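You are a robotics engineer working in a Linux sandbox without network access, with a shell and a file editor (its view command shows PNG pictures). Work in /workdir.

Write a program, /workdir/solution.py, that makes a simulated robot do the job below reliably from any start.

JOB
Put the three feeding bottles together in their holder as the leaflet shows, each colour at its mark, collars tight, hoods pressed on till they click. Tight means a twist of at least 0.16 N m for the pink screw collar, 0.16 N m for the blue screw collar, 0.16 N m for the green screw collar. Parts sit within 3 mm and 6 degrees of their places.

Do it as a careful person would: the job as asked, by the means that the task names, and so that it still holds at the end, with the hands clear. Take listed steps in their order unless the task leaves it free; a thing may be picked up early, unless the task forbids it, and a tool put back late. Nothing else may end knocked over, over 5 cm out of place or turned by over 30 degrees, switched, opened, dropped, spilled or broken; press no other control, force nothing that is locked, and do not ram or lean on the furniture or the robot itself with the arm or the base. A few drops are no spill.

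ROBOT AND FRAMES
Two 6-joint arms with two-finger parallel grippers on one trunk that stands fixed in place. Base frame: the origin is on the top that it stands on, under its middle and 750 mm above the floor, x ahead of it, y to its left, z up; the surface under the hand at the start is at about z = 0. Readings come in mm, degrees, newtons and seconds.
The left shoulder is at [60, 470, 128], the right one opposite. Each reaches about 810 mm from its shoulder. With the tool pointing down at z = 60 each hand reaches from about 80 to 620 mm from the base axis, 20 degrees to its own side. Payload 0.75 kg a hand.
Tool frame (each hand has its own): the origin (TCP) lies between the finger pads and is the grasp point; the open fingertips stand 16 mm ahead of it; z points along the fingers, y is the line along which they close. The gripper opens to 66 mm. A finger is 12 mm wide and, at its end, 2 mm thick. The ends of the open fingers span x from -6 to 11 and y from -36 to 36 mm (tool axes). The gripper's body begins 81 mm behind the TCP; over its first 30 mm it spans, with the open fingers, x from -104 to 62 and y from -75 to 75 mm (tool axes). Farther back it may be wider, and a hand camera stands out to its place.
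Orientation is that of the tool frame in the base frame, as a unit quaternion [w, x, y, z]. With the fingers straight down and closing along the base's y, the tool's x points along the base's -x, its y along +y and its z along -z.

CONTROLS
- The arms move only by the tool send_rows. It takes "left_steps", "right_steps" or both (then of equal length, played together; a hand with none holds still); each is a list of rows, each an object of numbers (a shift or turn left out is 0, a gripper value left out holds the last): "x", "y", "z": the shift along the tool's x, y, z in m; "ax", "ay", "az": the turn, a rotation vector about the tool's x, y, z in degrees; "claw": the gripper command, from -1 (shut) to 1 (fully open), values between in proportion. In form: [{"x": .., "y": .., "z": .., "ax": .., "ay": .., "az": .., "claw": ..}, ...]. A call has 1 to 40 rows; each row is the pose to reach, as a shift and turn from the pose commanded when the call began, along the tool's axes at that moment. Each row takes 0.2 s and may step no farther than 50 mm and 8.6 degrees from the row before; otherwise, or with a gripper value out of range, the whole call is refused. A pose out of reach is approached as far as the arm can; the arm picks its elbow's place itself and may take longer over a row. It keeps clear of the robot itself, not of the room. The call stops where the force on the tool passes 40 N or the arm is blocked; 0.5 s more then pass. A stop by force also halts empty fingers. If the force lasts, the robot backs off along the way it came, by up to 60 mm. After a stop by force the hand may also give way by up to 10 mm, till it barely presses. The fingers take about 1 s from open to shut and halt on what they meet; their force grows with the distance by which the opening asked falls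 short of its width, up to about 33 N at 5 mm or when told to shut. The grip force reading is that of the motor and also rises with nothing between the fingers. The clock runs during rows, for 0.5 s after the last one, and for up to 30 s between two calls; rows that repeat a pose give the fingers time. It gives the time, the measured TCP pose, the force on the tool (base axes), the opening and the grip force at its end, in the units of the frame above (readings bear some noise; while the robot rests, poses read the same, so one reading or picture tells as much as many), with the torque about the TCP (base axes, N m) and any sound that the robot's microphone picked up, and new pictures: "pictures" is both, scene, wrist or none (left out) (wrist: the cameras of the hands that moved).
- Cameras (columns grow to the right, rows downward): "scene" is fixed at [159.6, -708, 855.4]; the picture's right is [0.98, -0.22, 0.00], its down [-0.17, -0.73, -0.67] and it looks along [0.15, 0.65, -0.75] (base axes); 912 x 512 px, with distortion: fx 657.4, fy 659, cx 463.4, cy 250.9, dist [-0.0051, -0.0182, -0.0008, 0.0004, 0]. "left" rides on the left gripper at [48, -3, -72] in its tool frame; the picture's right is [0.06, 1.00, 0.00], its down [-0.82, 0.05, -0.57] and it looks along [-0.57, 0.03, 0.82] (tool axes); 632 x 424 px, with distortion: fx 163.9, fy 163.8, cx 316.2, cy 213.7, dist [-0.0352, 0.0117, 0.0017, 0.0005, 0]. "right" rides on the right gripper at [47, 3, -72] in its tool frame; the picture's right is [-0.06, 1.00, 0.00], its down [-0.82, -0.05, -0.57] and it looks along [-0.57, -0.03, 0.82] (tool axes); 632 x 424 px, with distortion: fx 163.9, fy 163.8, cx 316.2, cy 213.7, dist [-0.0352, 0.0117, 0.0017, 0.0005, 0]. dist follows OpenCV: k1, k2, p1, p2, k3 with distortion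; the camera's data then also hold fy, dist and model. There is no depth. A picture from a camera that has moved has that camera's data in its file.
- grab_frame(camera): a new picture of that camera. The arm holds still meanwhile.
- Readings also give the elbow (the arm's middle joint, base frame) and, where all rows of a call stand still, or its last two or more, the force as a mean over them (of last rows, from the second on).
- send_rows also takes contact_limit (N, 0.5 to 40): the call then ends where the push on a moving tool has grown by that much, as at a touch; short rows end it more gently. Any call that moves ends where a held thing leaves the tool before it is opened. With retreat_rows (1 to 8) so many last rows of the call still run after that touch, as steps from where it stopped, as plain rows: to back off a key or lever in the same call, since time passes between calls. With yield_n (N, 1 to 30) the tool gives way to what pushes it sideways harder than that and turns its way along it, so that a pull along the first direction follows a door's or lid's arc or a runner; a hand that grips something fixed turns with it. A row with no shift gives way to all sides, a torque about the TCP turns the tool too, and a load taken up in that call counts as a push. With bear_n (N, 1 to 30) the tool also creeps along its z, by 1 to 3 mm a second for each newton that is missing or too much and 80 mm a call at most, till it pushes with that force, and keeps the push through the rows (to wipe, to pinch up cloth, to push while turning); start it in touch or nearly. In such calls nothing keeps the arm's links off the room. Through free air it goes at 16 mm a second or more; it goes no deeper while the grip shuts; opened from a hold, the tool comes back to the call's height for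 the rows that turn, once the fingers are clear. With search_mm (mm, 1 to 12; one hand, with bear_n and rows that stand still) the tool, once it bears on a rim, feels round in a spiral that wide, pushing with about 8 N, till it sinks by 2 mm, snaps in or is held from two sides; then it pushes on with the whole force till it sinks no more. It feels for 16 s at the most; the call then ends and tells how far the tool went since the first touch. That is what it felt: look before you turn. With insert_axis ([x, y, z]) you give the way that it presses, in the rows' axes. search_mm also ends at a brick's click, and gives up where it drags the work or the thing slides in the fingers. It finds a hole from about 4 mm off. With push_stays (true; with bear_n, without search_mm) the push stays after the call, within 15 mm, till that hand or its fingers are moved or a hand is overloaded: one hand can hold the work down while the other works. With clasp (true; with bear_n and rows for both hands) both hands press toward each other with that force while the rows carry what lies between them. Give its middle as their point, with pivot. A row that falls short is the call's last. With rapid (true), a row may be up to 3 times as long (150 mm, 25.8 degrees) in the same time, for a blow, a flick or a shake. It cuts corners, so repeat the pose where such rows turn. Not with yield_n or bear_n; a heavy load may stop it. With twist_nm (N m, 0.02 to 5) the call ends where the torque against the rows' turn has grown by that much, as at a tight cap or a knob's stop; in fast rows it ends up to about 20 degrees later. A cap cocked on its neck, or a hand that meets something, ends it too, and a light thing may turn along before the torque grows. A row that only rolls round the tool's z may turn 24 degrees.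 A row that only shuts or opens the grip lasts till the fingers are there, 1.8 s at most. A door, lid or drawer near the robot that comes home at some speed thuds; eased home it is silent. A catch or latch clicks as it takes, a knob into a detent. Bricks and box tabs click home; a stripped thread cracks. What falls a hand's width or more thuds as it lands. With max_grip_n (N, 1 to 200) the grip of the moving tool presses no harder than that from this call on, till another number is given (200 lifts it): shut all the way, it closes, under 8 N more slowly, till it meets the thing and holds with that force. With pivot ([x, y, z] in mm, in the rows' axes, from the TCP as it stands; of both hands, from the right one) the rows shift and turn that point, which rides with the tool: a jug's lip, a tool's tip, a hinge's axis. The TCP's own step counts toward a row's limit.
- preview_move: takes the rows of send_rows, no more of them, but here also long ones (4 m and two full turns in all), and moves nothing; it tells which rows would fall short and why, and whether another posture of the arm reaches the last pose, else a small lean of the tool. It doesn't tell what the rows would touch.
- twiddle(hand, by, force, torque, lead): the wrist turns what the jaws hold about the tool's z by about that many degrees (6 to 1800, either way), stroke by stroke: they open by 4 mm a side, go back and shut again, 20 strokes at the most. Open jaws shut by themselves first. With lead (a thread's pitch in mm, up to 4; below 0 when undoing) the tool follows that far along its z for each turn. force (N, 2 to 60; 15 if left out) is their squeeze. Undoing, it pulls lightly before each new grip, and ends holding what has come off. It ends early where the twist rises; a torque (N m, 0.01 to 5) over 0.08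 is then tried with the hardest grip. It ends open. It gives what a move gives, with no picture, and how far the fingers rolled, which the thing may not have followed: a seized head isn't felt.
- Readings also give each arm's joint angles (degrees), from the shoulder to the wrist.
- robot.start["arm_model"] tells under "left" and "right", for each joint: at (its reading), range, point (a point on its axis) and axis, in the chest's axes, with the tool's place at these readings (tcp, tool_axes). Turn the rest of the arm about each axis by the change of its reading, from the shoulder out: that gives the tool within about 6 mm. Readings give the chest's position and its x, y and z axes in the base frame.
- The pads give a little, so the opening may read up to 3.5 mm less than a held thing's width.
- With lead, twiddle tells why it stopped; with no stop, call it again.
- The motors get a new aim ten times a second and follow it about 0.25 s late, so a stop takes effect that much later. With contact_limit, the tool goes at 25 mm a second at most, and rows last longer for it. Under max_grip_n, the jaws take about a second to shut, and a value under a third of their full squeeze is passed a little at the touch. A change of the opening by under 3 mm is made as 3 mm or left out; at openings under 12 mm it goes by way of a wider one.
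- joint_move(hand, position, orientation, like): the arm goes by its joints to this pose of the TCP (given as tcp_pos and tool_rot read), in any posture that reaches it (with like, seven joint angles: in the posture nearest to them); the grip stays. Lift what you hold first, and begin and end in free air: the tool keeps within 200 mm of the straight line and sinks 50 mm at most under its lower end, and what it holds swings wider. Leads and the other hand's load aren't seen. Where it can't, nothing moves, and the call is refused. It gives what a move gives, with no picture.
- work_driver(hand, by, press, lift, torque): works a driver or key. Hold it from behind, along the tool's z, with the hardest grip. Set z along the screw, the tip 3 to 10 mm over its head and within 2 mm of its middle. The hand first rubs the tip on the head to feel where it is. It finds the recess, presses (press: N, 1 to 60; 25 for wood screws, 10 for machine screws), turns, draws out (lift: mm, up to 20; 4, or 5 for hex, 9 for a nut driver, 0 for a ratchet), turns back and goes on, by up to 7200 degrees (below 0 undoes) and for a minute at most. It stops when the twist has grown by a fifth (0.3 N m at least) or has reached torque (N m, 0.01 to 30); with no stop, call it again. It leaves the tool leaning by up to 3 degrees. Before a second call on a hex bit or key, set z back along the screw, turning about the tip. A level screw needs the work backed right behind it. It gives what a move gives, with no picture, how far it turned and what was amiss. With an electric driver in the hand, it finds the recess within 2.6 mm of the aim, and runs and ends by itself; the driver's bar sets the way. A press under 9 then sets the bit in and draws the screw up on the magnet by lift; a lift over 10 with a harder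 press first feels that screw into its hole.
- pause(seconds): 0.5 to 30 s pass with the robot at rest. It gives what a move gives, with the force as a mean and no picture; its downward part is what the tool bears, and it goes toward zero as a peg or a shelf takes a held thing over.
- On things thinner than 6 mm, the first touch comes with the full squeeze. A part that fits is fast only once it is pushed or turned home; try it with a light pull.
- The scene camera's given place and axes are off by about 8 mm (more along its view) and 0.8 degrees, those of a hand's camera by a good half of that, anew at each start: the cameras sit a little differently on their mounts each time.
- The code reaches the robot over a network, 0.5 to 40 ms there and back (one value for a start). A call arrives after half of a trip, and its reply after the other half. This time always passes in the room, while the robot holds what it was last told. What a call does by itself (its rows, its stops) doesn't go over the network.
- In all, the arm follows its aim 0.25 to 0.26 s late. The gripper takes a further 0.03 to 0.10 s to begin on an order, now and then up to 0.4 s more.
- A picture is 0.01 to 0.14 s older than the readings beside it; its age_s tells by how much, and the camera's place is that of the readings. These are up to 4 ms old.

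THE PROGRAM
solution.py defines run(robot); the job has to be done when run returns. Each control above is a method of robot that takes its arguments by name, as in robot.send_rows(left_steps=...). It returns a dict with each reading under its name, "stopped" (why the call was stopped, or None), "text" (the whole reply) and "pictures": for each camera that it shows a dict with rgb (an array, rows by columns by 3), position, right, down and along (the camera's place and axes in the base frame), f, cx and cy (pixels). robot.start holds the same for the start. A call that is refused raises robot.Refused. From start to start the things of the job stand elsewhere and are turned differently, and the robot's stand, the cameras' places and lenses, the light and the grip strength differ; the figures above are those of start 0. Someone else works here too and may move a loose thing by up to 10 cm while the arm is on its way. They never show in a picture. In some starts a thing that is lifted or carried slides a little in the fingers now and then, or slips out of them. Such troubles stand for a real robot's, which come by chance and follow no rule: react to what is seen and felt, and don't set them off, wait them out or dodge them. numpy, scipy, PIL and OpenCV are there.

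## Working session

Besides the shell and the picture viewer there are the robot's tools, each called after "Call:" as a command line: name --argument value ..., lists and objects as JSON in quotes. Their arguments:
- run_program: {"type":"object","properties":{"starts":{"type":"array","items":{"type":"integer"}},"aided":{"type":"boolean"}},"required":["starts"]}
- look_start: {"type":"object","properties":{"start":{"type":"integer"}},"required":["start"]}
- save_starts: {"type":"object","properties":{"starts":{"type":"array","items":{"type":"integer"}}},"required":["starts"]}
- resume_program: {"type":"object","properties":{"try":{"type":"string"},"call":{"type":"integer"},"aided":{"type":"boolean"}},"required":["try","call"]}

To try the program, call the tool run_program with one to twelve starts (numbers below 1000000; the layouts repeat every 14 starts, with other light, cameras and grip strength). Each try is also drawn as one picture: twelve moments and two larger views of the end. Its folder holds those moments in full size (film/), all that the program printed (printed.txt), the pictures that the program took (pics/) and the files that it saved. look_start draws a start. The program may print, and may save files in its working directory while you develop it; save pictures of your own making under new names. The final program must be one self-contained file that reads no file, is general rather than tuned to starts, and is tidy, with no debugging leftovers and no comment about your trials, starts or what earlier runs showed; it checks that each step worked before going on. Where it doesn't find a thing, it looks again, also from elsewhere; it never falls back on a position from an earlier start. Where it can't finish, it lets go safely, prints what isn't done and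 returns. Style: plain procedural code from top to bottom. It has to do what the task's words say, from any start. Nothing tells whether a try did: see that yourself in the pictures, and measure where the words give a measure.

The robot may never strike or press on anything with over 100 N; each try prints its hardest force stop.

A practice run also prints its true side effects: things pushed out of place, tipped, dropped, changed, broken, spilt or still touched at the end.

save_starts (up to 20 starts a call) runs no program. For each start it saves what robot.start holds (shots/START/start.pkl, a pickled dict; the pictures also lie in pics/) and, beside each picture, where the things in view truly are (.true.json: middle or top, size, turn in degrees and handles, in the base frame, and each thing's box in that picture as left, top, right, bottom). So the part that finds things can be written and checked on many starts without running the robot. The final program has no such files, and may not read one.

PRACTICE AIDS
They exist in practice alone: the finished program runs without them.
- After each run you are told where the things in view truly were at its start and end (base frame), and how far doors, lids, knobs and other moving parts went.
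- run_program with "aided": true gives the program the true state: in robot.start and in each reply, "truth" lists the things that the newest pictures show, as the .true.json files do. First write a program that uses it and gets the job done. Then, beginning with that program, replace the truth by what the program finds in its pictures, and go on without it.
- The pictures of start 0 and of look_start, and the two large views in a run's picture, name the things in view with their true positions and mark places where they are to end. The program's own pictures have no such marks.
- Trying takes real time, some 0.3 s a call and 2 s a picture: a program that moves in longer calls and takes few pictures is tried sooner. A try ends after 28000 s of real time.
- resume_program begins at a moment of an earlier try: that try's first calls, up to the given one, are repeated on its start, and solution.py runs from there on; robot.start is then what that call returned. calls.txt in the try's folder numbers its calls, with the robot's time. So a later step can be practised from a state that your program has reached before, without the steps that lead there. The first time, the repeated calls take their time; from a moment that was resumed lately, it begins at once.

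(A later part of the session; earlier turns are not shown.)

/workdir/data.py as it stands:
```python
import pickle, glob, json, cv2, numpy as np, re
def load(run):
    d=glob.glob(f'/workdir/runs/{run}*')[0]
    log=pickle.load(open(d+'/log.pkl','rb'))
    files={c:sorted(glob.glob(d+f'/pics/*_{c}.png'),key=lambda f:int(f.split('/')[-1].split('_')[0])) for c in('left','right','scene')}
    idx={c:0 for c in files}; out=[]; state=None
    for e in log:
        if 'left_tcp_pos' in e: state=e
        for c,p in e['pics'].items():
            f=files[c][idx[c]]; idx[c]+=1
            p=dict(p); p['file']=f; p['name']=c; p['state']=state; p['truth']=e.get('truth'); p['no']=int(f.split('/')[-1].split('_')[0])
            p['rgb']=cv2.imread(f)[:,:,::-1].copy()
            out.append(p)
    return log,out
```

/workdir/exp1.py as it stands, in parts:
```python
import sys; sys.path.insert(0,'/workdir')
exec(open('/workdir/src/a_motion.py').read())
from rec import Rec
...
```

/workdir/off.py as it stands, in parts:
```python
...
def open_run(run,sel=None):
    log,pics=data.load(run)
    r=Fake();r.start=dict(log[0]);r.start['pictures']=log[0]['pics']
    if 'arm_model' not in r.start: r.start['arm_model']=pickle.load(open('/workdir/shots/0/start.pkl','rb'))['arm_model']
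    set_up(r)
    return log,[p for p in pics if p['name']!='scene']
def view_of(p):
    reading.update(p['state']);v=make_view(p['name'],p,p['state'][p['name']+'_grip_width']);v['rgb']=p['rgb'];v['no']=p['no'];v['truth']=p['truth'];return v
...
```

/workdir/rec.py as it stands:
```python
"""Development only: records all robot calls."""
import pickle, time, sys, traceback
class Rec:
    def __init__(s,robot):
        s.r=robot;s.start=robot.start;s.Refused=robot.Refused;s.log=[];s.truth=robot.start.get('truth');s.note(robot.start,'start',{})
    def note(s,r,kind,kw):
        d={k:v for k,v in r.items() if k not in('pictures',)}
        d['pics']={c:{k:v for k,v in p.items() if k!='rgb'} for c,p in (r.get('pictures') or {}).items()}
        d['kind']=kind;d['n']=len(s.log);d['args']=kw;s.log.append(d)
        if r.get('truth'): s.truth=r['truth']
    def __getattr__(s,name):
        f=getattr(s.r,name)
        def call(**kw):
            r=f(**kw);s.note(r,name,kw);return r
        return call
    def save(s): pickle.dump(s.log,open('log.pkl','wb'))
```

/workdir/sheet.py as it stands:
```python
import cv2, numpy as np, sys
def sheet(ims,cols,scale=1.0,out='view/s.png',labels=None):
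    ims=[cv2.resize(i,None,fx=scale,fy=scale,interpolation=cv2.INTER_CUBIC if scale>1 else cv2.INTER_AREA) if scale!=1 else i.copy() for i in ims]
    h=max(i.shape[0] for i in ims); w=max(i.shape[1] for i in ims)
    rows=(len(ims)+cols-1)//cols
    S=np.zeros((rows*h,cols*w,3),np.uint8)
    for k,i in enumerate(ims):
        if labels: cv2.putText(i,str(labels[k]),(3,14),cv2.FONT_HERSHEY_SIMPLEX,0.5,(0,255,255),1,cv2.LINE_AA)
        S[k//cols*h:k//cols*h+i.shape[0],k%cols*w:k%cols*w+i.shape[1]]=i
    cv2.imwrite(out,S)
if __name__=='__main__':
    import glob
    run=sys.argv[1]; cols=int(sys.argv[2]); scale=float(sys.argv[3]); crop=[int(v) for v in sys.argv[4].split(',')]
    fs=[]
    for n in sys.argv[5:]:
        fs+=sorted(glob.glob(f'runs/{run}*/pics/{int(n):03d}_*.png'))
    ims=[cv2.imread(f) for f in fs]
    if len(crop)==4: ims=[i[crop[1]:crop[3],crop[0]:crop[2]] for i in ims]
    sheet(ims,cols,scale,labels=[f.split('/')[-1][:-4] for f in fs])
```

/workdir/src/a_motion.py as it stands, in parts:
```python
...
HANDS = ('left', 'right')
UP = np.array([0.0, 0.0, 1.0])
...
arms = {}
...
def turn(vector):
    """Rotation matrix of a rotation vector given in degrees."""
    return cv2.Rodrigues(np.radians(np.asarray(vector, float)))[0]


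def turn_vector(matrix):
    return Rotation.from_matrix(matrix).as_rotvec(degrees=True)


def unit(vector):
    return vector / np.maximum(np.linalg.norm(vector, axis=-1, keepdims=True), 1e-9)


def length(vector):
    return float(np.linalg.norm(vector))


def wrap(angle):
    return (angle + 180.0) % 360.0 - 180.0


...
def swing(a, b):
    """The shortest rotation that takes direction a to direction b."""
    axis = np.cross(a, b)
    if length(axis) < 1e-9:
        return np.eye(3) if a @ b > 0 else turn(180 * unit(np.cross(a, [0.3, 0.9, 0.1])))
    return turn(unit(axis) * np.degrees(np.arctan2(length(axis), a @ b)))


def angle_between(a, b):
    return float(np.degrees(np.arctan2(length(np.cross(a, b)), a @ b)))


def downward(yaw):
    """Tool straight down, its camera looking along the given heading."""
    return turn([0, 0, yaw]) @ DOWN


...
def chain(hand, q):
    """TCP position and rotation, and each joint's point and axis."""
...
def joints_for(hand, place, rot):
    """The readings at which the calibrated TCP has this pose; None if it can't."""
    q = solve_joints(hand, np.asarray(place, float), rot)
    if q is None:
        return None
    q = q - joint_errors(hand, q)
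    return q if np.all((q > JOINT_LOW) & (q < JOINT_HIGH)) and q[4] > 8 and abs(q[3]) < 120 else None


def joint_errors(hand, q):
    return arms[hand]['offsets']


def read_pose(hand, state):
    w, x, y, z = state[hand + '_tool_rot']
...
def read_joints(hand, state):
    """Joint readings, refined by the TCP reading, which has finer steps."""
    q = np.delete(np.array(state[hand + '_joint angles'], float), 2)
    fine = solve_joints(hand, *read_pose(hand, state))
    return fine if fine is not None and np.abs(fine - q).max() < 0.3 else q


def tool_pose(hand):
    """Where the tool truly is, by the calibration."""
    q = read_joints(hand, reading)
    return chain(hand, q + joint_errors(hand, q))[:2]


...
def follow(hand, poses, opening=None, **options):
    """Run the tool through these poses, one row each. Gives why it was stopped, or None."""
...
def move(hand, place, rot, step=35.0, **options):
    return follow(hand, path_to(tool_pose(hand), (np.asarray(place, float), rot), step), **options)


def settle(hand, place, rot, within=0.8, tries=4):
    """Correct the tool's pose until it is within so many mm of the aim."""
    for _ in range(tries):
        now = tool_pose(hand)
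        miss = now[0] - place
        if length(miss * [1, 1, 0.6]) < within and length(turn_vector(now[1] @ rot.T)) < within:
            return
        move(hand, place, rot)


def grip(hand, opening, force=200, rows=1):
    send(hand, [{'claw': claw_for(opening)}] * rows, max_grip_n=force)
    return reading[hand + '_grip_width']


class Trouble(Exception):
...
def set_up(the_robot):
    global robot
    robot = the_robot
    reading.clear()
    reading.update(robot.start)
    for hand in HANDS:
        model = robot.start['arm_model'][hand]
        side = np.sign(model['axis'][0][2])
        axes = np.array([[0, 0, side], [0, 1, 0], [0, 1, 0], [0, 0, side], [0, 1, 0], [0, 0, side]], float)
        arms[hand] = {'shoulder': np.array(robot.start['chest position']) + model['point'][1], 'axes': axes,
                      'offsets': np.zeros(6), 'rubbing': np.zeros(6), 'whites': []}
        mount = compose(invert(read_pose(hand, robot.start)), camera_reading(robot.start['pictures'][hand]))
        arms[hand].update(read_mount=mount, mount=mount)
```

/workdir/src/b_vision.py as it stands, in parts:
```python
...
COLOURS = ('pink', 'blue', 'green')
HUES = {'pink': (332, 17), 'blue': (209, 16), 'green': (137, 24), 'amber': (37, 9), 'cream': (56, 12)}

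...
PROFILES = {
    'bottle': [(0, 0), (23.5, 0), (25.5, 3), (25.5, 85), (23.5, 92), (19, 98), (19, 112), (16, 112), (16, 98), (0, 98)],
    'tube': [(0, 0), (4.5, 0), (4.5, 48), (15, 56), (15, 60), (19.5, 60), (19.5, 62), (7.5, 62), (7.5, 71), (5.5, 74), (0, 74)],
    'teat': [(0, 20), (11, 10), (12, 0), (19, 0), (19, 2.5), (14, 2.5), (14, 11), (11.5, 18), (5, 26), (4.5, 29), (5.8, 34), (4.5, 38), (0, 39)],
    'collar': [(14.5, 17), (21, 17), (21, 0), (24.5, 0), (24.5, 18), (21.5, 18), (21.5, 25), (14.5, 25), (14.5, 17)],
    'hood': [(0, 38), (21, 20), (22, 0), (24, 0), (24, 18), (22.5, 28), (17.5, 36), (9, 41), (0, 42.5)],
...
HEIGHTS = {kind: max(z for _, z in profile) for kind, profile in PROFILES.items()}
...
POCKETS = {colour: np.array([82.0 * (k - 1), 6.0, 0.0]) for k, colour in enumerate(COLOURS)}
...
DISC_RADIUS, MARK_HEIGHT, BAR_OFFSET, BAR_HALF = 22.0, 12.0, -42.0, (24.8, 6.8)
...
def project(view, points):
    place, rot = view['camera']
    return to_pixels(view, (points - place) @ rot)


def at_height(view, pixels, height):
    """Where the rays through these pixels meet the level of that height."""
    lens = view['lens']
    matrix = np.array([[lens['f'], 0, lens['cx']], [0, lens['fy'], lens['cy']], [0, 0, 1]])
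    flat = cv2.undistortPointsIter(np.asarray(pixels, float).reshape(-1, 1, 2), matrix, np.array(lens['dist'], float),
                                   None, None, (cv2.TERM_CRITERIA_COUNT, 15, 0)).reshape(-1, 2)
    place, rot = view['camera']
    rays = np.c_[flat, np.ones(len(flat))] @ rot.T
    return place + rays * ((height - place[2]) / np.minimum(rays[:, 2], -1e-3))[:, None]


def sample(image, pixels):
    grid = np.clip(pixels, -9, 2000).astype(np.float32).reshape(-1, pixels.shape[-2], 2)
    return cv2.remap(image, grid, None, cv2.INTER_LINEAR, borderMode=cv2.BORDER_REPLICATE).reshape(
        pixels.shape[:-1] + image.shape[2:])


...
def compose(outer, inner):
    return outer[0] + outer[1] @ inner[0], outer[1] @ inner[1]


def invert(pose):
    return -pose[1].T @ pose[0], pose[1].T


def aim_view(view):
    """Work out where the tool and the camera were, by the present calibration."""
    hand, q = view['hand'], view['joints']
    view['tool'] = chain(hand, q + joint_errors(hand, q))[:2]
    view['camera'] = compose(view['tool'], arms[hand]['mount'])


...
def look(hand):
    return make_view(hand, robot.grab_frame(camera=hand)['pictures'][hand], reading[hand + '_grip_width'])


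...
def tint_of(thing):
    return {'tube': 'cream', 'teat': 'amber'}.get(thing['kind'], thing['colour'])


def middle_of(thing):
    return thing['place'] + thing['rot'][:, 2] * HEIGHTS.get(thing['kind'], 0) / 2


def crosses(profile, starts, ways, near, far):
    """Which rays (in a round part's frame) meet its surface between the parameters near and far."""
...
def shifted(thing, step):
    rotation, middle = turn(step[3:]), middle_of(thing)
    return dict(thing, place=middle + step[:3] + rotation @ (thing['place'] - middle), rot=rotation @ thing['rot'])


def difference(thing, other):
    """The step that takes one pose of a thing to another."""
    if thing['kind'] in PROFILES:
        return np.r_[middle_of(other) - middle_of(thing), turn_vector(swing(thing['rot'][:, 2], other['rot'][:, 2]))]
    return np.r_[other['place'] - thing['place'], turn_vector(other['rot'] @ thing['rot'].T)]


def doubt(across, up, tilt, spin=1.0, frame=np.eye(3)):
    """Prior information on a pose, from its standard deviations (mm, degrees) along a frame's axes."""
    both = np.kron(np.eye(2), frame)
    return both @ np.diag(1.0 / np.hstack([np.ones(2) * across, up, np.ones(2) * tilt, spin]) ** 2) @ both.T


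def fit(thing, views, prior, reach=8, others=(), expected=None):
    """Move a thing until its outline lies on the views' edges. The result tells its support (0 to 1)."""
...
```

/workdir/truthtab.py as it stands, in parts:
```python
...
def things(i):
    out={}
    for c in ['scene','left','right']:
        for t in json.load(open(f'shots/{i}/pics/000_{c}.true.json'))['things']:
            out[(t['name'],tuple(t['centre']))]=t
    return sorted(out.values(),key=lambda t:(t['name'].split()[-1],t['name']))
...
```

```bash
cd /workdir; python3 - <<'EOF'
import re
s=open('src/b_vision.py').read()
s=s.replace("'amber': (37, 9), 'cream': (56, 12)}","'amber': (39, 7), 'cream': (53, 8)}")
s=s.replace('''def at_height(view, pixels, height):
    """Where the rays through these pixels meet the level of that height."""
    lens''','''def rays_through(view, pixels):
    lens''')
s=s.replace('''    place, rot = view['camera']
    rays = np.c_[flat, np.ones(len(flat))] @ rot.T
    return place + rays * ((height - place[2]) / np.minimum(rays[:, 2], -1e-3))[:, None]
''','''    return unit(np.c_[flat, np.ones(len(flat))] @ view['camera'][1].T)


def at_height(view, ray, height):
    """Where a ray from the camera meets the level of that height."""
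    eye = view['camera'][0]
    return eye + ray * (height - eye[2]) / min(ray[2], -1e-3)
''')
open('src/b_vision.py','w').write(s)
s=open('src/a_motion.py').read()
s=s.replace('''def settle(hand''','''def swing_to(hand, place, rot, **options):
    """Go straight to a pose, turning the way round that the wrist allows."""
    start, first = tool_pose(hand)[0], read_joints(hand, reading)
    last = joints_for(hand, place, rot)
    if last is None:
        raise Trouble('the %s hand cannot reach %s' % (hand, np.round(place)))
    count = int(max(1, np.ceil(length(place - start) / 40), np.ceil(np.abs(last - first).max() / 7.5)))
    poses = []
    for share in np.arange(1, count + 1) / count:
        between = chain(hand, first + share * (last - first) + arms[hand]['offsets'])
        straight = start + share * (place - start)
        poses.append(between[:2] if joints_for(hand, straight, between[1]) is None else (straight, between[1]))
    return follow(hand, poses, **options)


def settle(hand''')
s=s.replace("    q = q - joint_errors(hand, q)\n","    q = q - arms[hand]['offsets']\n")
s=s.replace('''def joint_errors(hand, q):
    return arms[hand]['offsets']


''','')
s=s.replace('''    q = read_joints(hand, reading)
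    return chain(hand, q + joint_errors(hand, q))[:2]''','''    return chain(hand, read_joints(hand, reading) + arms[hand]['offsets'])[:2]''')
s=s.replace("arms[hand].update(read_mount=mount, mount=mount)","arms[hand].update(read_mount=mount, mount=mount, mount_error=np.zeros(6))")
open('src/a_motion.py','w').write(s)
s=open('src/b_vision.py').read()
s=s.replace("chain(hand, q + joint_errors(hand, q))[:2]","chain(hand, q + arms[hand]['offsets'])[:2]")
open('src/b_vision.py','w').write(s)
EOF
cat > src/c_find.py <<'EOF'


# ---------------------------------------------------------------- finding things

MAT = 8.0
RESTING_TILTS = {'bottle': (0, 90, 180), 'tube': (0, 75, 180), 'teat': (0, 20, 110), 'collar': (0, 90, 180), 'hood': (0, 90, 180)}
SORTS = [(kind, colour) for kind in ('bottle', 'collar', 'hood') for colour in COLOURS] + [('tube', None), ('teat', None)]


def tilt_of(thing):
    return angle_between(thing['rot'][:, 2], UP)


def lowest_of(part):
    radii, heights = np.array(PROFILES[part['kind']], float).T
    rise = part['rot'][2, 2]
    return part['place'][2] + (heights * rise - radii * np.sqrt(max(1 - rise * rise, 0))).min()


def blobs(view, tint):
    """Patches of one colour: the ray through each one's middle, its box and its pixels."""
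    found, matches = [], (view['maps'][tint] > 0.6) & (view['mask'] == 0)
    for brightness in (0.15, 0.62):
        patches = cv2.morphologyEx((matches & (view['value'] > brightness)).astype(np.uint8), cv2.MORPH_OPEN, np.ones((2, 2)))
        count, labels, boxes, middles = cv2.connectedComponentsWithStats(patches)
        for k in range(1, count):
            if boxes[k, 4] > 40 and not any(length(middles[k] - blob['middle']) < 2 for blob in found):
                found.append({'middle': middles[k], 'ray': rays_through(view, middles[k])[0], 'box': boxes[k, :4], 'pixels': labels == k})
    return found


def explained(view, blob, tint, known):
    """Whether a patch belongs to one of the known things."""
    spots = []
    for thing in known:
        if thing['kind'] == 'holder' and tint in POCKETS:
            spots += [thing['place'] + thing['rot'] @ (POCKETS[tint] + [0, side, MARK_HEIGHT]) for side in (0, BAR_OFFSET)]
        elif tint_of(thing) == tint:
            spots += [thing['place'] + thing['rot'][:, 2] * HEIGHTS[thing['kind']] * share for share in (0.2, 0.5, 0.8)]
    return any(length(np.cross(spot - view['camera'][0], blob['ray'])) < 22 for spot in spots)


def guess_poses(view, blob, sorts, upright=False):
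    """The resting parts whose silhouettes cover a patch best."""
    eye, (left, top, width, height) = view['camera'][0], blob['box']
    margin = 0.3 * max(width, height)
    grid = np.stack(np.meshgrid(np.linspace(left - margin, left + width + margin, 26),
                                np.linspace(top - margin, top + height + margin, 26)), -1).reshape(-1, 2)
    grid = grid[sample(view['mask'], grid) < 0.5]
    rays, inside = rays_through(view, grid), sample(blob['pixels'].astype(np.float32), grid) > 0.5
    ground = at_height(view, blob['ray'], 30)
    if inside.sum() < 20 or length(ground - eye) > 480 or not 18 < np.ptp(rays[inside], axis=0).max() * length(ground - eye) < 190:
        return []
    guesses = []
    for kind, colour in sorts:
        for tilt in RESTING_TILTS[kind][:1 if upright else None]:
            trials = []
            for heading in range(0, 360, 24 if tilt % 180 else 360):
                part = {'kind': kind, 'colour': colour, 'place': np.zeros(3), 'rot': turn([0, 0, heading]) @ turn([0, tilt, 0])}
                level = middle_of(part)[2] - lowest_of(part) + MAT - 2
                part['place'] = at_height(view, blob['ray'], level) - middle_of(part)
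                for _ in range(3):
                    covered = crosses(PROFILES[kind], ((eye - part['place']) @ part['rot'])[None], rays @ part['rot'], 0.0, 1e4)
                    overlap = (covered & inside).sum() / (covered | inside).sum()
                    if overlap < 0.25:
                        break
                    part['place'] = part['place'] + at_height(view, rays[inside].mean(0), level) - at_height(view, rays[covered].mean(0), level)
                trials.append(dict(part, overlap=overlap))
            guesses += sorted(trials, key=lambda part: -part['overlap'])[:2]
    best = max(part['overlap'] for part in guesses)
    return [part for part in guesses if part['overlap'] > max(0.5, best - 0.12)]


def best_views(thing, views, count=6):
    """The nearest views that show a thing's middle."""
    def shows(view):
        pixel = project(view, middle_of(thing)[None])
        return (middle_of(thing) - view['camera'][0]) @ view['camera'][1][:, 2] > 0 and sample(view['mask'], pixel)[0] < 0.5
    return sorted(filter(shows, views), key=lambda view: length(view['camera'][0] - middle_of(thing)))[:count]


def find_parts(views, sorts, known, upright=False):
    """All loose parts of these sorts that the views show, besides the known things; the surest first."""
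    found = []
    for view in views:
        for tint in sorted({tint_of({'kind': kind, 'colour': colour}) for kind, colour in sorts}):
            alike = [(kind, colour) for kind, colour in sorts if tint_of({'kind': kind, 'colour': colour}) == tint]
            for blob in blobs(view, tint):
                if explained(view, blob, tint, known + [part for part in found if part['support'] > 0.75]):
                    continue
                for guess in guess_poses(view, blob, alike, upright):
                    prior = doubt(12, 8, 2) if upright else doubt(12, 4, 10)
                    part = fit(guess, [view], prior, 8, known)
                    if part['support'] > 0.4 and len(views) > 1:
                        part = fit(part, best_views(part, views), prior, 8, known, guess)
                    if part['support'] > 0.45 and part['seen'] > 0.5:
                        found.append(part)
    distinct = []
    for part in sorted(found, key=lambda part: -part['support'] - 0.03 * (tilt_of(part) < 8)):
        if all(length((middle_of(part) - middle_of(other))[:2]) > 24 for other in distinct):
            distinct.append(part)
    return distinct


def find_holder(view, known=()):
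    """The holder, from pairs of its colour marks; None if the view doesn't show it."""
    marks = [(POCKETS[colour], at_height(view, blob['ray'], MARK_HEIGHT)) for colour in COLOURS for blob in blobs(view, colour)]
    best = None
    for pocket, spot in marks:
        for next_pocket, next_spot in marks:
            gap, run = next_pocket[0] - pocket[0], next_spot - spot
            for side in (0, BAR_OFFSET) if gap > 0 and abs(length(run) / gap - 1) < 0.18 else ():
                rot = turn([0, 0, np.degrees(np.arctan2(run[1], run[0]))])
                place = (spot + next_spot) / 2 - rot @ ((pocket + next_pocket) / 2 + [0, side, MARK_HEIGHT])
                holder = fit({'kind': 'holder', 'colour': None, 'place': place, 'rot': rot}, [view], doubt(15, 12, 4, 8), 8, known)
                if holder['seen'] > 0.4 and holder['support'] > (best['support'] if best else 0.45):
                    best = holder
    return best


# ---------------------------------------------------------------- calibration

def sight(view, landmarks, reach):
    """Measure each landmark that the view shows, and keep its pose as the camera saw it."""
    view['sightings'] = {}
    for k, thing in enumerate(landmarks):
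        if best_views(thing, [view]) and length(view['camera'][0] - thing['place']) < 460:
            found = fit(thing, [view], doubt(12, 8, 2, 4), reach, [other for other in landmarks if other is not thing])
            if found['support'] > 0.5 and found['seen'] > 0.4:
                floor = np.diag([0.3, 0.3, 0.3, 0.08, 0.08, 0.08]) ** 2
                information = found['information'] @ np.linalg.inv(np.eye(6) + floor @ found['information'])
                view['sightings'][k] = compose(invert(view['camera']), (found['place'], found['rot'])), information


def calibrate(views, landmarks):
    """Adjust the joints' zeros, the cameras' mounts and the landmarks until all sightings agree."""
    spreads = np.tile([1.0] * 6 + [3.0] * 3 + [0.4] * 3, 2)
    size = 24 + 6 * len(landmarks)
    for tolerance in (3000, 300, 30, 10, 6, 6):
        errors = np.concatenate([np.r_[arms[hand]['offsets'], arms[hand]['mount_error']] for hand in HANDS])
        matrix, gradient = np.diag(np.r_[spreads ** -2.0, np.full(size - 24, 1e-4)]), np.zeros(size)
        gradient[:24] = -errors / spreads ** 2
        terms = []
        for k, thing in enumerate(landmarks):
            jacobian, level = np.zeros((6, size)), 0.0 if thing['kind'] == 'holder' else MAT
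            jacobian[:, 24 + 6 * k:30 + 6 * k] = np.eye(6)
            miss = np.r_[0, 0, thing['place'][2] - level, turn_vector(swing(UP, thing['rot'][:, 2]))]
            terms.append((jacobian, miss, doubt(1e4, 0.2, 0.05, 1e4) if thing['kind'] == 'holder' else doubt(1e4, 0.7, 0.3, 1)))
        for view in views:
            first = 12 * HANDS.index(view['hand'])
            points, axes = chain(view['hand'], view['joints'] + arms[view['hand']]['offsets'])[2:]
            tool_axes = view['tool'][1].T
            for k, (relative, information) in view['sightings'].items():
                place, rot = compose(view['camera'], relative)
                seen = dict(landmarks[k], place=place, rot=rot)
                jacobian = np.zeros((6, size))
                jacobian[:, first:first + 12] = np.r_[
                    np.c_[np.radians(np.cross(axes, middle_of(seen) - points)), axes], np.c_[tool_axes, np.zeros((3, 3))],
                    np.c_[np.radians(np.cross(tool_axes, middle_of(seen) - view['camera'][0])), tool_axes]].T
                jacobian[:, 24 + 6 * k:30 + 6 * k] = -np.eye(6)
                terms.append((jacobian, difference(landmarks[k], seen), information))
        for jacobian, miss, information in terms:
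            weighted = jacobian.T @ information / (1 + miss @ information @ miss / tolerance)
            matrix += weighted @ jacobian
            gradient -= weighted @ miss
        step = np.linalg.solve(matrix, gradient)
        for hand, error in zip(HANDS, (errors + step[:24]).reshape(2, 12)):
            place, rot = arms[hand]['read_mount']
            arms[hand].update(offsets=error[:6], mount_error=error[6:], mount=(place + error[6:9], turn(error[9:]) @ rot))
        landmarks[:] = [shifted(thing, change) for thing, change in zip(landmarks, step[24:].reshape(-1, 6))]
        for view in views:
            aim_view(view)


def add_landmarks(view, views, landmarks):
    """Take a survey view into the calibration."""
    views.append(view)
    sight(view, landmarks, 16)
    calibrate(views, landmarks)
    if not any(thing['kind'] == 'holder' for thing in landmarks):
        landmarks += filter(None, [find_holder(view)])
    landmarks += [part for part in find_parts([view], SORTS, landmarks, upright=True) if part['support'] > 0.65
                  and all(tint_of(part) != tint_of(other) or length(part['place'] - other['place']) > 40 for other in landmarks)]
    sight(view, landmarks, 8)
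    calibrate(views, landmarks)
EOF
cat > t3.py <<'EOF'
exec(open('/workdir/off.py').read())
log,pics=open_run('004')
views=[];lm=[]
for p in pics:
    v=view_of(p)
    if v['tool'][0][2]<140: continue
    t0=time.time();add_landmarks(v,views,lm)
    a=arms[v['hand']];print(v['no'],v['hand'],v['tool'][0].round(),len(v['sightings']),len(lm),a['offsets'],a['mount_error'],round(time.time()-t0,1))
for k,t in enumerate(lm): print(t['kind'],t['colour'],t['place'],round(tilt_of(t),1),sum(k in v['sightings'] for v in views))
EOF
python3 t3.py
```

```text
0 right [ 397. -469.  215.] 2 2 [-0.   -0.58 -0.55  0.5  -0.25  0.  ] [-0.01  0.01 -0.5  -0.08 -0.05  0.  ] 0.5
0 left [325. 119. 211.] 11 11 [ 0.05  0.49 -0.05  1.89 -0.18  0.41] [-0.14 -1.12  0.15  0.17  0.23 -0.05] 1.0
2 right [ 324. -129.  203.] 9 12 [-0.08 -1.07  0.67  2.02 -0.89  0.75] [ 0.25 -0.65  2.65 -0.39 -0.11  0.13] 0.4
39 right [ 296. -194.  199.] 8 12 [ 0.13 -1.14  0.82  2.02 -0.94  0.72] [-3.57 -0.87  3.08 -0.5  -0.15  0.13] 0.4
41 right [ 332. -322.  224.] 8 12 [-0.04 -0.21 -0.45  1.93 -0.48  0.71] [-3.26  0.22  0.77 -0.51 -0.07  0.11] 0.4
43 left [300. 164. 195.] 8 13 [-0.95  0.53 -0.35  1.91  0.08 -0.85] [-0.85  3.33  1.37  0.18  0.13  0.09] 0.6
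50 left [275. 169. 151.] 5 13 [-0.98  0.55 -0.38  2.01  0.08 -0.87] [-0.78  3.55  1.28  0.09  0.05  0.09] 0.4
52 left [304. 366. 191.] 5 14 [-1.04  0.56 -0.37  1.92  0.03 -0.99] [-0.89  3.5   1.26  0.22  0.14  0.11] 0.7
55 left [331. 442. 200.] 5 15 [-1.06  0.44 -0.32  1.93  0.08 -0.99] [-0.81  3.26  1.96  0.2   0.1   0.11] 0.6
57 left [368. 370. 161.] 3 15 [-1.02  0.4  -0.37  1.88  0.19 -0.93] [-0.75  3.12  2.55  0.24  0.09  0.1 ] 0.4
59 left [372. 369. 145.] 3 15 [-0.99  0.37 -0.4   1.85  0.28 -0.89] [-0.67  3.    2.9   0.26  0.07  0.1 ] 0.4
62 left [324. 369. 151.] 3 15 [-0.99  0.39 -0.39  1.86  0.23 -0.9 ] [-0.69  3.15  2.64  0.26  0.04  0.1 ] 0.4
71 left [220. 447. 202.] 7 16 [-0.93  0.29 -0.26  1.77  0.19 -0.79] [-0.29  3.47  2.62  0.32  0.12  0.08] 0.5
73 left [259. 351. 183.] 6 16 [-0.98  0.32 -0.3   1.81  0.15 -0.86] [-0.27  3.32  2.68  0.26  0.11  0.09] 0.5
75 left [290. 315. 165.] 5 16 [-0.78  0.34 -0.36  1.79  0.22 -0.84] [-3.24  2.73  2.85  0.28  0.11  0.1 ] 0.5
78 left [276. 191. 155.] 6 16 [-0.78  0.33 -0.36  1.78  0.21 -0.83] [-3.19  2.76  2.87  0.28  0.1   0.1 ] 0.6
80 left [261. 164. 158.] 6 16 [-0.81  0.32 -0.3   1.8   0.15 -0.84] [-2.99  2.64  2.62  0.25  0.13  0.1 ] 0.7
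83 left [257. 171. 239.] 7 16 [-0.79  0.32 -0.36  1.79  0.26 -0.81] [-2.79  2.66  3.1   0.27  0.06  0.09] 1.1
85 left [243. 316. 200.] 4 16 [-0.83  0.3  -0.34  1.85  0.22 -0.86] [-3.05  2.18  3.2   0.2   0.07  0.11] 0.5
88 left [350.  33. 197.] 8 16 [-0.83  0.3  -0.34  1.84  0.21 -0.85] [-3.09  2.18  3.26  0.2   0.07  0.11] 0.7
90 left [305.  98. 218.] 7 16 [-0.82  0.29 -0.32  1.83  0.2  -0.84] [-3.21  2.23  3.16  0.21  0.1   0.1 ] 0.7
92 left [336. 229. 218.] 4 16 [-0.83  0.28 -0.26  1.84  0.13 -0.86] [-3.37  2.04  2.85  0.19  0.13  0.11] 0.6
95 left [342. 285. 228.] 3 16 [-0.82  0.29 -0.26  1.84  0.13 -0.86] [-3.36  2.09  2.91  0.2   0.12  0.11] 0.9
97 left [322. 278. 181.] 5 16 [-0.82  0.27 -0.24  1.84  0.11 -0.86] [-3.47  2.03  2.93  0.19  0.14  0.11] 1.0
99 left [241. 172. 232.] 5 16 [-0.82  0.23 -0.25  1.83  0.14 -0.85] [-3.41  2.07  3.26  0.19  0.13  0.11] 1.0
102 left [351. 275. 231.] 6 16 [-0.81  0.23 -0.21  1.84  0.11 -0.85] [-3.35  2.12  3.12  0.21  0.12  0.11] 1.2
104 left [336.  41. 223.] 10 16 [-0.83  0.23 -0.2   1.84  0.09 -0.86] [-3.36  2.17  3.19  0.21  0.13  0.11] 1.0
107 left [246. 141. 147.] 10 16 [-0.82  0.26 -0.22  1.83  0.09 -0.86] [-3.36  2.11  3.11  0.2   0.12  0.11] 0.9
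109 left [273. 244. 203.] 5 16 [-0.82  0.25 -0.22  1.83  0.09 -0.85] [-3.36  2.1   3.18  0.2   0.12  0.11] 0.8
111 left [268. 188. 172.] 5 16 [-0.82  0.25 -0.22  1.84  0.08 -0.86] [-3.46  2.14  3.14  0.2   0.14  0.11] 0.8
114 left [258. 253. 214.] 3 16 [-0.83  0.25 -0.22  1.84  0.08 -0.86] [-3.48  2.12  3.17  0.19  0.14  0.11] 0.7
116 left [283. 202. 227.] 8 16 [-0.82  0.26 -0.23  1.83  0.1  -0.85] [-3.47  2.08  3.03  0.18  0.14  0.11] 0.9
119 left [235.  87. 175.] 10 16 [-0.82  0.24 -0.18  1.83  0.07 -0.84] [-3.43  2.12  2.89  0.19  0.14  0.11] 1.0
121 left [330. 264. 212.] 5 16 [-0.82  0.24 -0.19  1.84  0.08 -0.84] [-3.45  2.1   2.91  0.19  0.14  0.11] 0.9
123 left [232. 171. 177.] 4 16 [-0.83  0.23 -0.18  1.84  0.08 -0.84] [-3.46  2.07  2.96  0.18  0.14  0.11] 0.9
126 left [326. 184. 165.] 2 16 [-0.83  0.23 -0.18  1.84  0.08 -0.84] [-3.48  2.04  2.97  0.18  0.15  0.11] 0.8
129 left [239. 244. 169.] 6 16 [-0.83  0.24 -0.19  1.85  0.08 -0.85] [-3.43  2.04  2.96  0.18  0.14  0.11] 0.9
131 left [355. 212. 213.] 4 16 [-0.83  0.24 -0.19  1.85  0.08 -0.85] [-3.43  2.02  2.98  0.18  0.14  0.11] 0.9
133 left [250. 323. 222.] 5 16 [-0.83  0.25 -0.2   1.85  0.07 -0.85] [-3.49  2.01  2.94  0.17  0.15  0.11] 1.2
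136 left [292.  27. 194.] 7 16 [-0.83  0.28 -0.23  1.85  0.1  -0.84] [-3.47  2.06  2.96  0.18  0.14  0.11] 1.6
138 left [248. 297. 154.] 5 16 [-0.83  0.28 -0.23  1.85  0.09 -0.85] [-3.48  2.02  2.94  0.17  0.14  0.11] 1.6
140 left [303. 272. 207.] 3 16 [-0.83  0.28 -0.23  1.85  0.09 -0.85] [-3.48  2.03  2.88  0.17  0.14  0.11] 1.4
143 left [271. 171. 160.] 9 16 [-0.83  0.28 -0.21  1.85  0.08 -0.84] [-3.48  2.04  2.92  0.18  0.14  0.11] 1.7
145 left [307. 284. 215.] 4 16 [-0.83  0.28 -0.21  1.85  0.08 -0.84] [-3.49  2.02  2.88  0.17  0.14  0.11] 1.4
147 left [231. 316. 202.] 6 16 [-0.82  0.29 -0.22  1.85  0.08 -0.84] [-3.49  2.01  2.83  0.17  0.14  0.11] 1.7
150 left [244. 232. 203.] 4 16 [-0.82  0.29 -0.22  1.85  0.08 -0.84] [-3.48  2.    2.82  0.17  0.14  0.11] 1.6
152 left [240. 240. 177.] 4 16 [-0.82  0.29 -0.22  1.85  0.08 -0.84] [-3.47  1.97  2.8   0.17  0.14  0.11] 1.6
155 left [294. 159. 237.] 4 16 [-0.82  0.3  -0.23  1.85  0.08 -0.84] [-3.47  1.97  2.81  0.16  0.14  0.11] 1.8
157 left [350.  69. 161.] 7 16 [-0.81  0.29 -0.23  1.84  0.09 -0.83] [-3.46  1.97  2.84  0.17  0.14  0.11] 1.8
159 left [259. 108. 153.] 4 16 [-0.8   0.29 -0.22  1.85  0.09 -0.83] [-3.44  1.99  2.87  0.17  0.13  0.11] 1.8
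162 left [279. 231. 165.] 5 16 [-0.8   0.29 -0.22  1.85  0.09 -0.83] [-3.42  1.99  2.87  0.17  0.13  0.11] 1.8
164 left [279. 166. 231.] 7 16 [-0.8   0.29 -0.2   1.85  0.06 -0.83] [-3.43  1.96  2.76  0.16  0.13  0.11] 2.0
166 left [235. 314. 222.] 3 16 [-0.8   0.29 -0.19  1.85  0.06 -0.83] [-3.43  1.95  2.75  0.16  0.13  0.11] 1.7
168 left [342. 151. 157.] 2 16 [-0.8   0.29 -0.19  1.85  0.05 -0.83] [-3.42  1.96  2.73  0.16  0.13  0.11] 1.8
hood blue [ 380.23 -200.04    8.45] 0.1 12
hood pink [ 389.84 -125.99    8.66] 0.2 16
holder None [269.19 166.02  -1.5 ] 0.3 46
hood green [399.77 -52.06   8.43] 0.0 24
teat None [ 219.39 -104.11    7.27] 0.1 19
collar blue [310.8  -40.73   7.75] 0.1 33
tube None [278.86 459.07   8.09] 0.5 17
teat None [244.28 -13.04   7.7 ] 0.2 33
collar pink [ 291.59 -188.28    8.06] 0.0 12
bottle blue [370.6  369.73   8.23] 0.1 27
collar green [ 301.11 -114.19    7.41] 0.9 21
teat None [ 190.71 -161.26    7.95] 0.2 8
tube None [213.25 443.61   8.07] 0.0 11
tube None [180.55 539.34   0.9 ] 0.5 5
bottle pink [370.5 444.8   8.4] 0.3 14
bottle green [371.52 536.9    7.72] 0.1 2
```

```bash
cd /workdir; cat > src/d_survey.py <<'EOF'


# ---------------------------------------------------------------- the survey

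# Where a hand looks first, on its own side: the spot's y, then heading, lean and height of each look.
STATIONS = [(130, [(0, 0, 225), (-70, 0, 215), (-140, 0, 235), (-50, 22, 205), (20, -15, 205), (80, 0, 225), (130, 18, 215)]),
            (310, [(90, 0, 230), (-20, 0, 230)]),
            (470, [(-70, 0, 235), (10, 0, 235), (100, 0, 235), (160, 0, 235)])]


def side_of(hand):
    return np.sign(arms[hand]['shoulder'][1])


def looking_at(hand, spot, heading, lean, height):
    """The tool pose at that height from which the camera has a spot in full view."""
    rot = turn([0, 0, heading]) @ turn([0, -lean, 0]) @ DOWN
    way, eye = rot @ [-0.3, 0, 1], rot @ arms[hand]['mount'][0]
    return spot - way * (spot[2] - height - eye[2]) / way[2] - eye, rot


def park(hand):
    swing_to(hand, np.array([270.0, 270 * side_of(hand), 240]), downward(-30 * side_of(hand)))


def survey_station(hand, station, views, landmarks):
    y, looks = station
    for heading, lean, height in looks:
        pose = looking_at(hand, np.array([280, y * side_of(hand), 10.0]), heading * side_of(hand), lean, height)
        if joints_for(hand, *pose) is not None:
            swing_to(hand, *pose, opening=FULL_OPENING)
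            add_landmarks(look(hand), views, landmarks)
EOF
cat > dev.py <<'EOF'
import sys, glob, time, pickle, traceback
sys.path.insert(0,'/workdir')
for _f in sorted(glob.glob('/workdir/src/*.py')): exec(compile(open(_f).read(),_f,'exec'))
from rec import Rec
np.set_printoptions(precision=2,suppress=True,linewidth=200)
def P(*a): print('[%d %.0fs]'%(len(robot.log)-1,reading['time']),*a,flush=True)
def brief(t): return '%s %s %s t%.1f s%.2f'%(t['kind'],t['colour'],t['place'],tilt_of(t),t.get('support',0))
EOF
cat > solution.py <<'EOF'
exec(open('/workdir/dev.py').read())
def snap(hand,spot,heading,lean,height,opening=66):
    pose=looking_at(hand,np.array(spot,float),heading,lean,height)
    if joints_for(hand,*pose) is None: P('no reach');return
    p=tool_pose(hand)
    up=pose[0].copy();up[2]=max(170,up[2])
    if joints_for(hand,up,pose[1]) is None: up[2]=pose[0][2]
    swing_to(hand,up,pose[1],opening=opening);move(hand,*pose);robot.grab_frame(camera=hand)
    if up[2]>pose[0][2]: move(hand,up,pose[1])
def run(r):
    set_up(Rec(r));t0=time.time()
    try:
        views=[];lm=[]
        park('right')
        for s in STATIONS: survey_station('left',s,views,lm)
        park('left')
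        survey_station('right',STATIONS[0],views,lm)
        for v in views: sight(v,lm,8)
        calibrate(views,lm)
        for h in HANDS: P(h,arms[h]['offsets'],arms[h]['mount_error'])
        holder=[t for t in lm if t['kind']=='holder']
        parts=find_parts(views,SORTS,holder)
        for t in holder+parts: P(brief(t))
        P('real',time.time()-t0)
        for kind in('collar','hood','teat'):
            t=min([t for t in parts if t['kind']==kind],key=lambda t:t['place'][1])
            snap('right',middle_of(t),90,0,85)
            snap('right',middle_of(t)-[0,0,0],90,35,75)
        swing_to('right',np.array([300,-200,230.]),downward(90))
        swing_to('right',*looking_at('right',np.array([300,60,200.]),90,55,270))
        for yaw,o in((0,66),(-90,66),(-90,0),(-180,30)):
            swing_to('left',np.array([300,80,190.]),downward(yaw),opening=o);grip('left',o,rows=2);robot.grab_frame(camera='right')
        park('right');park('left')
        for t in parts:
            if t['kind']=='tube' and tilt_of(t)>30:
                a=t['rot'][:,2];h=np.degrees(np.arctan2(a[1],a[0]))
                for d in(0,90,180,270): snap('left',middle_of(t),wrap(h+d),0,145,30)
        snap('left',[250,445,20],90,0,150,10);snap('left',[250,445,20],-90,0,150,45)
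        P('real',time.time()-t0)
    except Exception: traceback.print_exc(file=sys.stdout)
    robot.save()
EOF
```

```text
(no output)
```

Call:
run_program --starts '[2,11,4]' --aided true

```text
start 2: the program ran to its end; ended at 196 s after 104 calls; force stops 0; side effects: none; picture: runs/012_start2/film.png
truly, at the start (base frame, mm): bottle holder middle [256.0, 164.0, 17.0], turned -85.0 degrees; pink feeding bottle middle [362.0, 451.0, 64.0], turned -91.0 degrees; air vent tube middle [265.0, 412.0, 45.0], turned -173.0 degrees; rubber teat middle [231.0, -7.0, 28.0], turned -20.0 degrees; blue feeding bottle middle [361.0, 377.0, 64.0], turned -91.0 degrees; air vent tube middle [189.0, 410.0, 45.0], turned 168.0 degrees; rubber teat middle [208.0, -85.0, 28.0], turned 44.0 degrees; green feeding bottle middle [364.0, 526.0, 64.0], turned -91.0 degrees; air vent tube middle [239.0, 309.0, 19.0], turned 100.0 degrees; rubber teat middle [206.0, -220.0, 25.0], turned -67.0 degrees; pink screw collar middle [315.0, -170.0, 21.0], turned -90.0 degrees; pink teat hood middle [405.0, -95.0, 29.0], turned -90.0 degrees; blue screw collar middle [315.0, -20.0, 21.0], turned -90.0 degrees; blue teat hood middle [405.0, -170.0, 29.0], turned -90.0 degrees; green screw collar middle [315.0, -95.0, 21.0], turned -90.0 degrees; green teat hood middle [405.0, -20.0, 29.0], turned -90.0 degrees
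truly, at the end (base frame, mm): bottle holder middle [256.0, 164.0, 17.0], turned -85.0 degrees; pink feeding bottle middle [362.0, 451.0, 64.0], turned -91.0 degrees; air vent tube middle [265.0, 412.0, 45.0], turned -173.0 degrees; rubber teat middle [231.0, -7.0, 28.0], turned -20.0 degrees; blue feeding bottle middle [361.0, 377.0, 64.0], turned -91.0 degrees; air vent tube middle [189.0, 410.0, 45.0], turned 168.0 degrees; rubber teat middle [208.0, -85.0, 28.0], turned 44.0 degrees; green feeding bottle middle [364.0, 526.0, 64.0], turned -91.0 degrees; air vent tube middle [239.0, 309.0, 19.0], turned 100.0 degrees; rubber teat middle [206.0, -220.0, 25.0], turned -67.0 degrees; pink screw collar middle [315.0, -170.0, 21.0], turned -90.0 degrees; pink teat hood middle [405.0, -95.0, 29.0], turned -90.0 degrees; blue screw collar middle [315.0, -20.0, 21.0], turned -90.0 degrees; blue teat hood middle [405.0, -170.0, 29.0], turned -90.0 degrees; green screw collar middle [315.0, -95.0, 21.0], turned -90.0 degrees; green teat hood middle [405.0, -20.0, 29.0], turned -90.0 degrees
[39 74s] left [-2.26  0.13 -0.66  4.86  2.04 -1.38] [ 0.99  3.64  2.75 -0.2  -0.04  0.17]
[39 74s] right [-0.19 -0.17 -0.18  0.87 -0.08  1.08] [-2.28 -2.54  8.29 -0.41  0.08  0.21]
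[39 74s] holder None [255.06 162.93  -0.54] t0.1 s0.87
[39 74s] hood green [404.54 -17.92   9.53] t2.7 s0.85
[39 74s] hood blue [ 405.99 -167.29    9.89] t1.2 s0.84
[39 74s] hood pink [405.04 -92.75   9.54] t0.4 s0.82
[39 74s] hood blue [315.76 -19.82   5.25] t2.9 s0.81
[39 74s] hood green [316.66 -93.75   6.08] t2.6 s0.81
[39 74s] teat None [231.95  -7.84   7.76] t1.3 s0.80
[39 74s] teat None [209.88 -85.07   6.63] t0.4 s0.80
[39 74s] collar pink [ 316.97 -168.03    9.69] t0.5 s0.77
[39 74s] tube None [184.11 409.21   9.39] t0.5 s0.76
[39 74s] tube None [242.93 342.51   4.84] t66.1 s0.76
[39 74s] teat None [ 209.59 -212.75    5.68] t17.0 s0.76
[39 74s] tube None [260.56 412.06   9.8 ] t0.3 s0.70
[39 74s] bottle blue [357.52 377.34   9.65] t0.7 s0.64
[39 74s] bottle pink [358.49 452.55   8.5 ] t0.9 s0.55
[39 74s] teat None [644.87 464.84   7.19] t26.2 s0.53
[39 74s] teat None [508.81 352.93  12.2 ] t104.3 s0.47
[39 74s] real 139.02780055999756
[104 196s] real 244.1733112335205

start 11: the program ran to its end; ended at 211 s after 115 calls; force stops 0; side effects: none; picture: runs/012_start11/film.png
truly, at the start (base frame, mm): bottle holder middle [239.0, 192.0, 17.0], turned -90.0 degrees; pink feeding bottle middle [338.0, 448.0, 64.0], turned -77.0 degrees; air vent tube middle [207.0, 464.0, 19.0], turned 166.0 degrees; rubber teat middle [232.0, -17.0, 28.0], turned 14.0 degrees; blue feeding bottle middle [370.0, 370.0, 64.0], turned -90.0 degrees; air vent tube middle [248.0, 488.0, 45.0], turned -151.0 degrees; rubber teat middle [187.0, -106.0, 28.0], turned -85.0 degrees; green feeding bottle middle [370.0, 520.0, 64.0], turned -90.0 degrees; air vent tube middle [156.0, 350.0, 13.0], turned 59.0 degrees; rubber teat middle [224.0, -169.0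, 28.0], turned 167.0 degrees; pink screw collar middle [306.0, -191.0, 21.0], turned 82.0 degrees; pink teat hood middle [383.0, -125.0, 29.0], turned -94.0 degrees; blue screw collar middle [298.0, -44.0, 21.0], turned -94.0 degrees; blue teat hood middle [378.0, -200.0, 29.0], turned -94.0 degrees; green screw collar middle [293.0, -119.0, 21.0], turned -94.0 degrees; green teat hood middle [388.0, -50.0, 29.0], turned -94.0 degrees
truly, at the end (base frame, mm): bottle holder middle [239.0, 192.0, 17.0], turned -90.0 degrees; pink feeding bottle middle [338.0, 448.0, 64.0], turned -77.0 degrees; air vent tube middle [207.0, 464.0, 19.0], turned 166.0 degrees; rubber teat middle [232.0, -17.0, 28.0], turned 14.0 degrees; blue feeding bottle middle [370.0, 370.0, 64.0], turned -90.0 degrees; air vent tube middle [248.0, 488.0, 45.0], turned -151.0 degrees; rubber teat middle [187.0, -106.0, 28.0], turned -85.0 degrees; green feeding bottle middle [370.0, 520.0, 64.0], turned -90.0 degrees; air vent tube middle [156.0, 350.0, 13.0], turned 59.0 degrees; rubber teat middle [224.0, -169.0, 28.0], turned 167.0 degrees; pink screw collar middle [306.0, -191.0, 21.0], turned 82.0 degrees; pink teat hood middle [383.0, -125.0, 29.0], turned -94.0 degrees; blue screw collar middle [298.0, -44.0, 21.0], turned -94.0 degrees; blue teat hood middle [378.0, -200.0, 29.0], turned -94.0 degrees; green screw collar middle [293.0, -119.0, 21.0], turned -94.0 degrees; green teat hood middle [388.0, -50.0, 29.0], turned -94.0 degrees
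[39 74s] left [ 1.06  1.03 -0.94 -2.87 -1.01  1.98] [-1.31 -0.4  -0.57 -0.54  0.12 -0.31]
[39 74s] right [ 0.02  0.05 -0.36  0.85 -0.76  4.42] [-5.75  3.13  1.37 -0.69  0.28  0.66]
[39 74s] holder None [243.25 192.69  -0.23] t0.0 s0.88
[39 74s] hood green [390.21 -47.85   8.06] t1.2 s0.85
[39 74s] hood blue [ 380.1  -196.42    8.24] t0.9 s0.85
[39 74s] collar green [ 296.07 -116.28    9.64] t0.6 s0.82
[39 74s] hood blue [301.42 -42.17  29.2 ] t179.6 s0.84
[39 74s] hood pink [ 384.5  -122.22    8.44] t1.0 s0.80
[39 74s] teat None [ 227.64 -164.81    6.99] t0.6 s0.80
[39 74s] teat None [ 191.01 -102.91    7.57] t0.6 s0.76
[39 74s] tube None [252.36 489.49   8.88] t1.7 s0.76
[39 74s] tube None [192.98 366.61   5.05] t75.4 s0.78
[39 74s] collar pink [ 308.16 -187.25    8.96] t0.0 s0.72
[39 74s] teat None [235.89 -14.79   8.54] t0.6 s0.69
[39 74s] tube None [178.11 472.64   8.9 ] t71.8 s0.69
[39 74s] bottle blue [374.8  371.18   8.48] t1.1 s0.63
[39 74s] bottle pink [343.39 449.78   7.52] t0.6 s0.58
[39 74s] real 151.2131507396698
[103 188s] no reach
[115 210s] real 270.818035364151

start 4: the program ran to its end; ended at 175 s after 87 calls; force stops 0; side effects: none; picture: runs/012_start4/film.png
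truly, at the start (base frame, mm): bottle holder middle [227.0, 168.0, 17.0], turned -91.0 degrees; pink feeding bottle middle [370.0, 445.0, 64.0], turned -90.0 degrees; air vent tube middle [208.0, 533.0, 45.0], turned 31.0 degrees; rubber teat middle [253.0, -34.0, 28.0], turned -25.0 degrees; blue feeding bottle middle [370.0, 370.0, 64.0], turned -90.0 degrees; air vent tube middle [205.0, 405.0, 45.0], turned -135.0 degrees; rubber teat middle [182.0, -36.0, 26.0], turned 72.0 degrees; green feeding bottle middle [400.0, 547.0, 64.0], turned 11.0 degrees; air vent tube middle [279.0, 529.0, 45.0], turned 124.0 degrees; rubber teat middle [240.0, -120.0, 28.0], turned -173.0 degrees; pink screw collar middle [315.0, -170.0, 21.0], turned -90.0 degrees; pink teat hood middle [405.0, -95.0, 29.0], turned -90.0 degrees; blue screw collar middle [315.0, -20.0, 21.0], turned -90.0 degrees; blue teat hood middle [405.0, -170.0, 29.0], turned -90.0 degrees; green screw collar middle [315.0, -95.0, 21.0], turned -90.0 degrees; green teat hood middle [405.0, -20.0, 29.0], turned -90.0 degrees
truly, at the end (base frame, mm): bottle holder middle [227.0, 168.0, 17.0], turned -91.0 degrees; pink feeding bottle middle [370.0, 445.0, 64.0], turned -90.0 degrees; air vent tube middle [208.0, 533.0, 45.0], turned 31.0 degrees; rubber teat middle [253.0, -34.0, 28.0], turned -25.0 degrees; blue feeding bottle middle [370.0, 370.0, 64.0], turned -90.0 degrees; air vent tube middle [205.0, 405.0, 45.0], turned -135.0 degrees; rubber teat middle [182.0, -36.0, 26.0], turned 72.0 degrees; green feeding bottle middle [400.0, 547.0, 64.0], turned 11.0 degrees; air vent tube middle [279.0, 529.0, 45.0], turned 124.0 degrees; rubber teat middle [240.0, -120.0, 28.0], turned -173.0 degrees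; pink screw collar middle [315.0, -170.0, 21.0], turned -90.0 degrees; pink teat hood middle [405.0, -95.0, 29.0], turned -90.0 degrees; blue screw collar middle [315.0, -20.0, 21.0], turned -90.0 degrees; blue teat hood middle [405.0, -170.0, 29.0], turned -90.0 degrees; green screw collar middle [315.0, -95.0, 21.0], turned -90.0 degrees; green teat hood middle [405.0, -20.0, 29.0], turned -90.0 degrees
[39 75s] left [ 0.05  0.48  0.34 -2.65  3.01 -0.8 ] [-3.25  0.19  2.72 -0.15 -0.11  0.13]
[39 75s] right [ 1.16  0.05 -0.25  1.19 -0.98  0.68] [ 2.71 -1.43  2.98 -0.23 -0.53  0.13]
[39 75s] holder None [218.65 173.08  -0.27] t0.0 s0.86
[39 75s] hood blue [ 399.3  -159.66    8.71] t0.4 s0.87
[39 75s] hood green [397.14 -11.28   9.47] t1.4 s0.86
[39 75s] hood pink [397.68 -85.6    9.67] t1.1 s0.86
[39 75s] teat None [ 235.39 -112.47    7.13] t0.3 s0.85
[39 75s] teat None [247.15 -27.61   8.07] t0.4 s0.81
[39 75s] hood blue [308.42 -13.17  30.22] t178.0 s0.84
[39 75s] hood green [309.88 -86.96   5.81] t3.0 s0.81
[39 75s] collar pink [ 310.51 -161.05    8.92] t0.7 s0.79
[39 75s] tube None [192.73 410.12   7.6 ] t1.1 s0.74
[39 75s] bottle blue [358.43 377.57   7.22] t1.0 s0.73
[39 75s] tube None [265.46 535.16   7.52] t1.0 s0.71
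[39 75s] teat None [184.55 -30.75   8.82] t23.0 s0.72
[39 75s] tube None [195.1  538.48   8.44] t0.7 s0.67
[39 75s] bottle pink [357.26 453.12   6.15] t1.1 s0.53
[39 75s] teat None [ -56.13 -289.22   35.36] t116.9 s0.48
[39 75s] real 145.38142609596252
[87 175s] real 231.78940773010254
```

```bash
cd /workdir; ls runs
```

```text
002_start6
003_start6
004_start6
005_start6
006_start6
007_start6
008_start6
009_start6
010_start6
011_start6
012_start11
012_start2
012_start4
```

```bash
cd /workdir; ls runs/012_start2/pics | grep png | tr '\n' ' '; cat > t3.py <<'EOF'
exec(open('/workdir/off.py').read())
log,pics=open_run(sys.argv[1])
a,b=int(sys.argv[2]),int(sys.argv[3])
sheet([p['rgb'][:340,:,::-1] for p in pics[a:b]],3,1.0,labels=range(a,b))
EOF
python3 t3.py 012_start2 2 17
```

```text
000_left.png 000_right.png 000_scene.png 003_left.png 006_left.png 008_left.png 011_left.png 013_left.png 016_left.png 018_left.png 021_left.png 023_left.png 026_left.png 028_left.png 031_left.png 036_right.png 039_right.png 041_right.png 044_right.png 046_right.png 049_right.png 053_right.png 057_right.png 062_right.png 067_right.png 071_right.png 076_right.png 083_right.png 086_right.png 089_right.png 093_right.png 099_left.png 103_left.png 108_left.png 114_left.png 119_left.png 123_left.png 
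```

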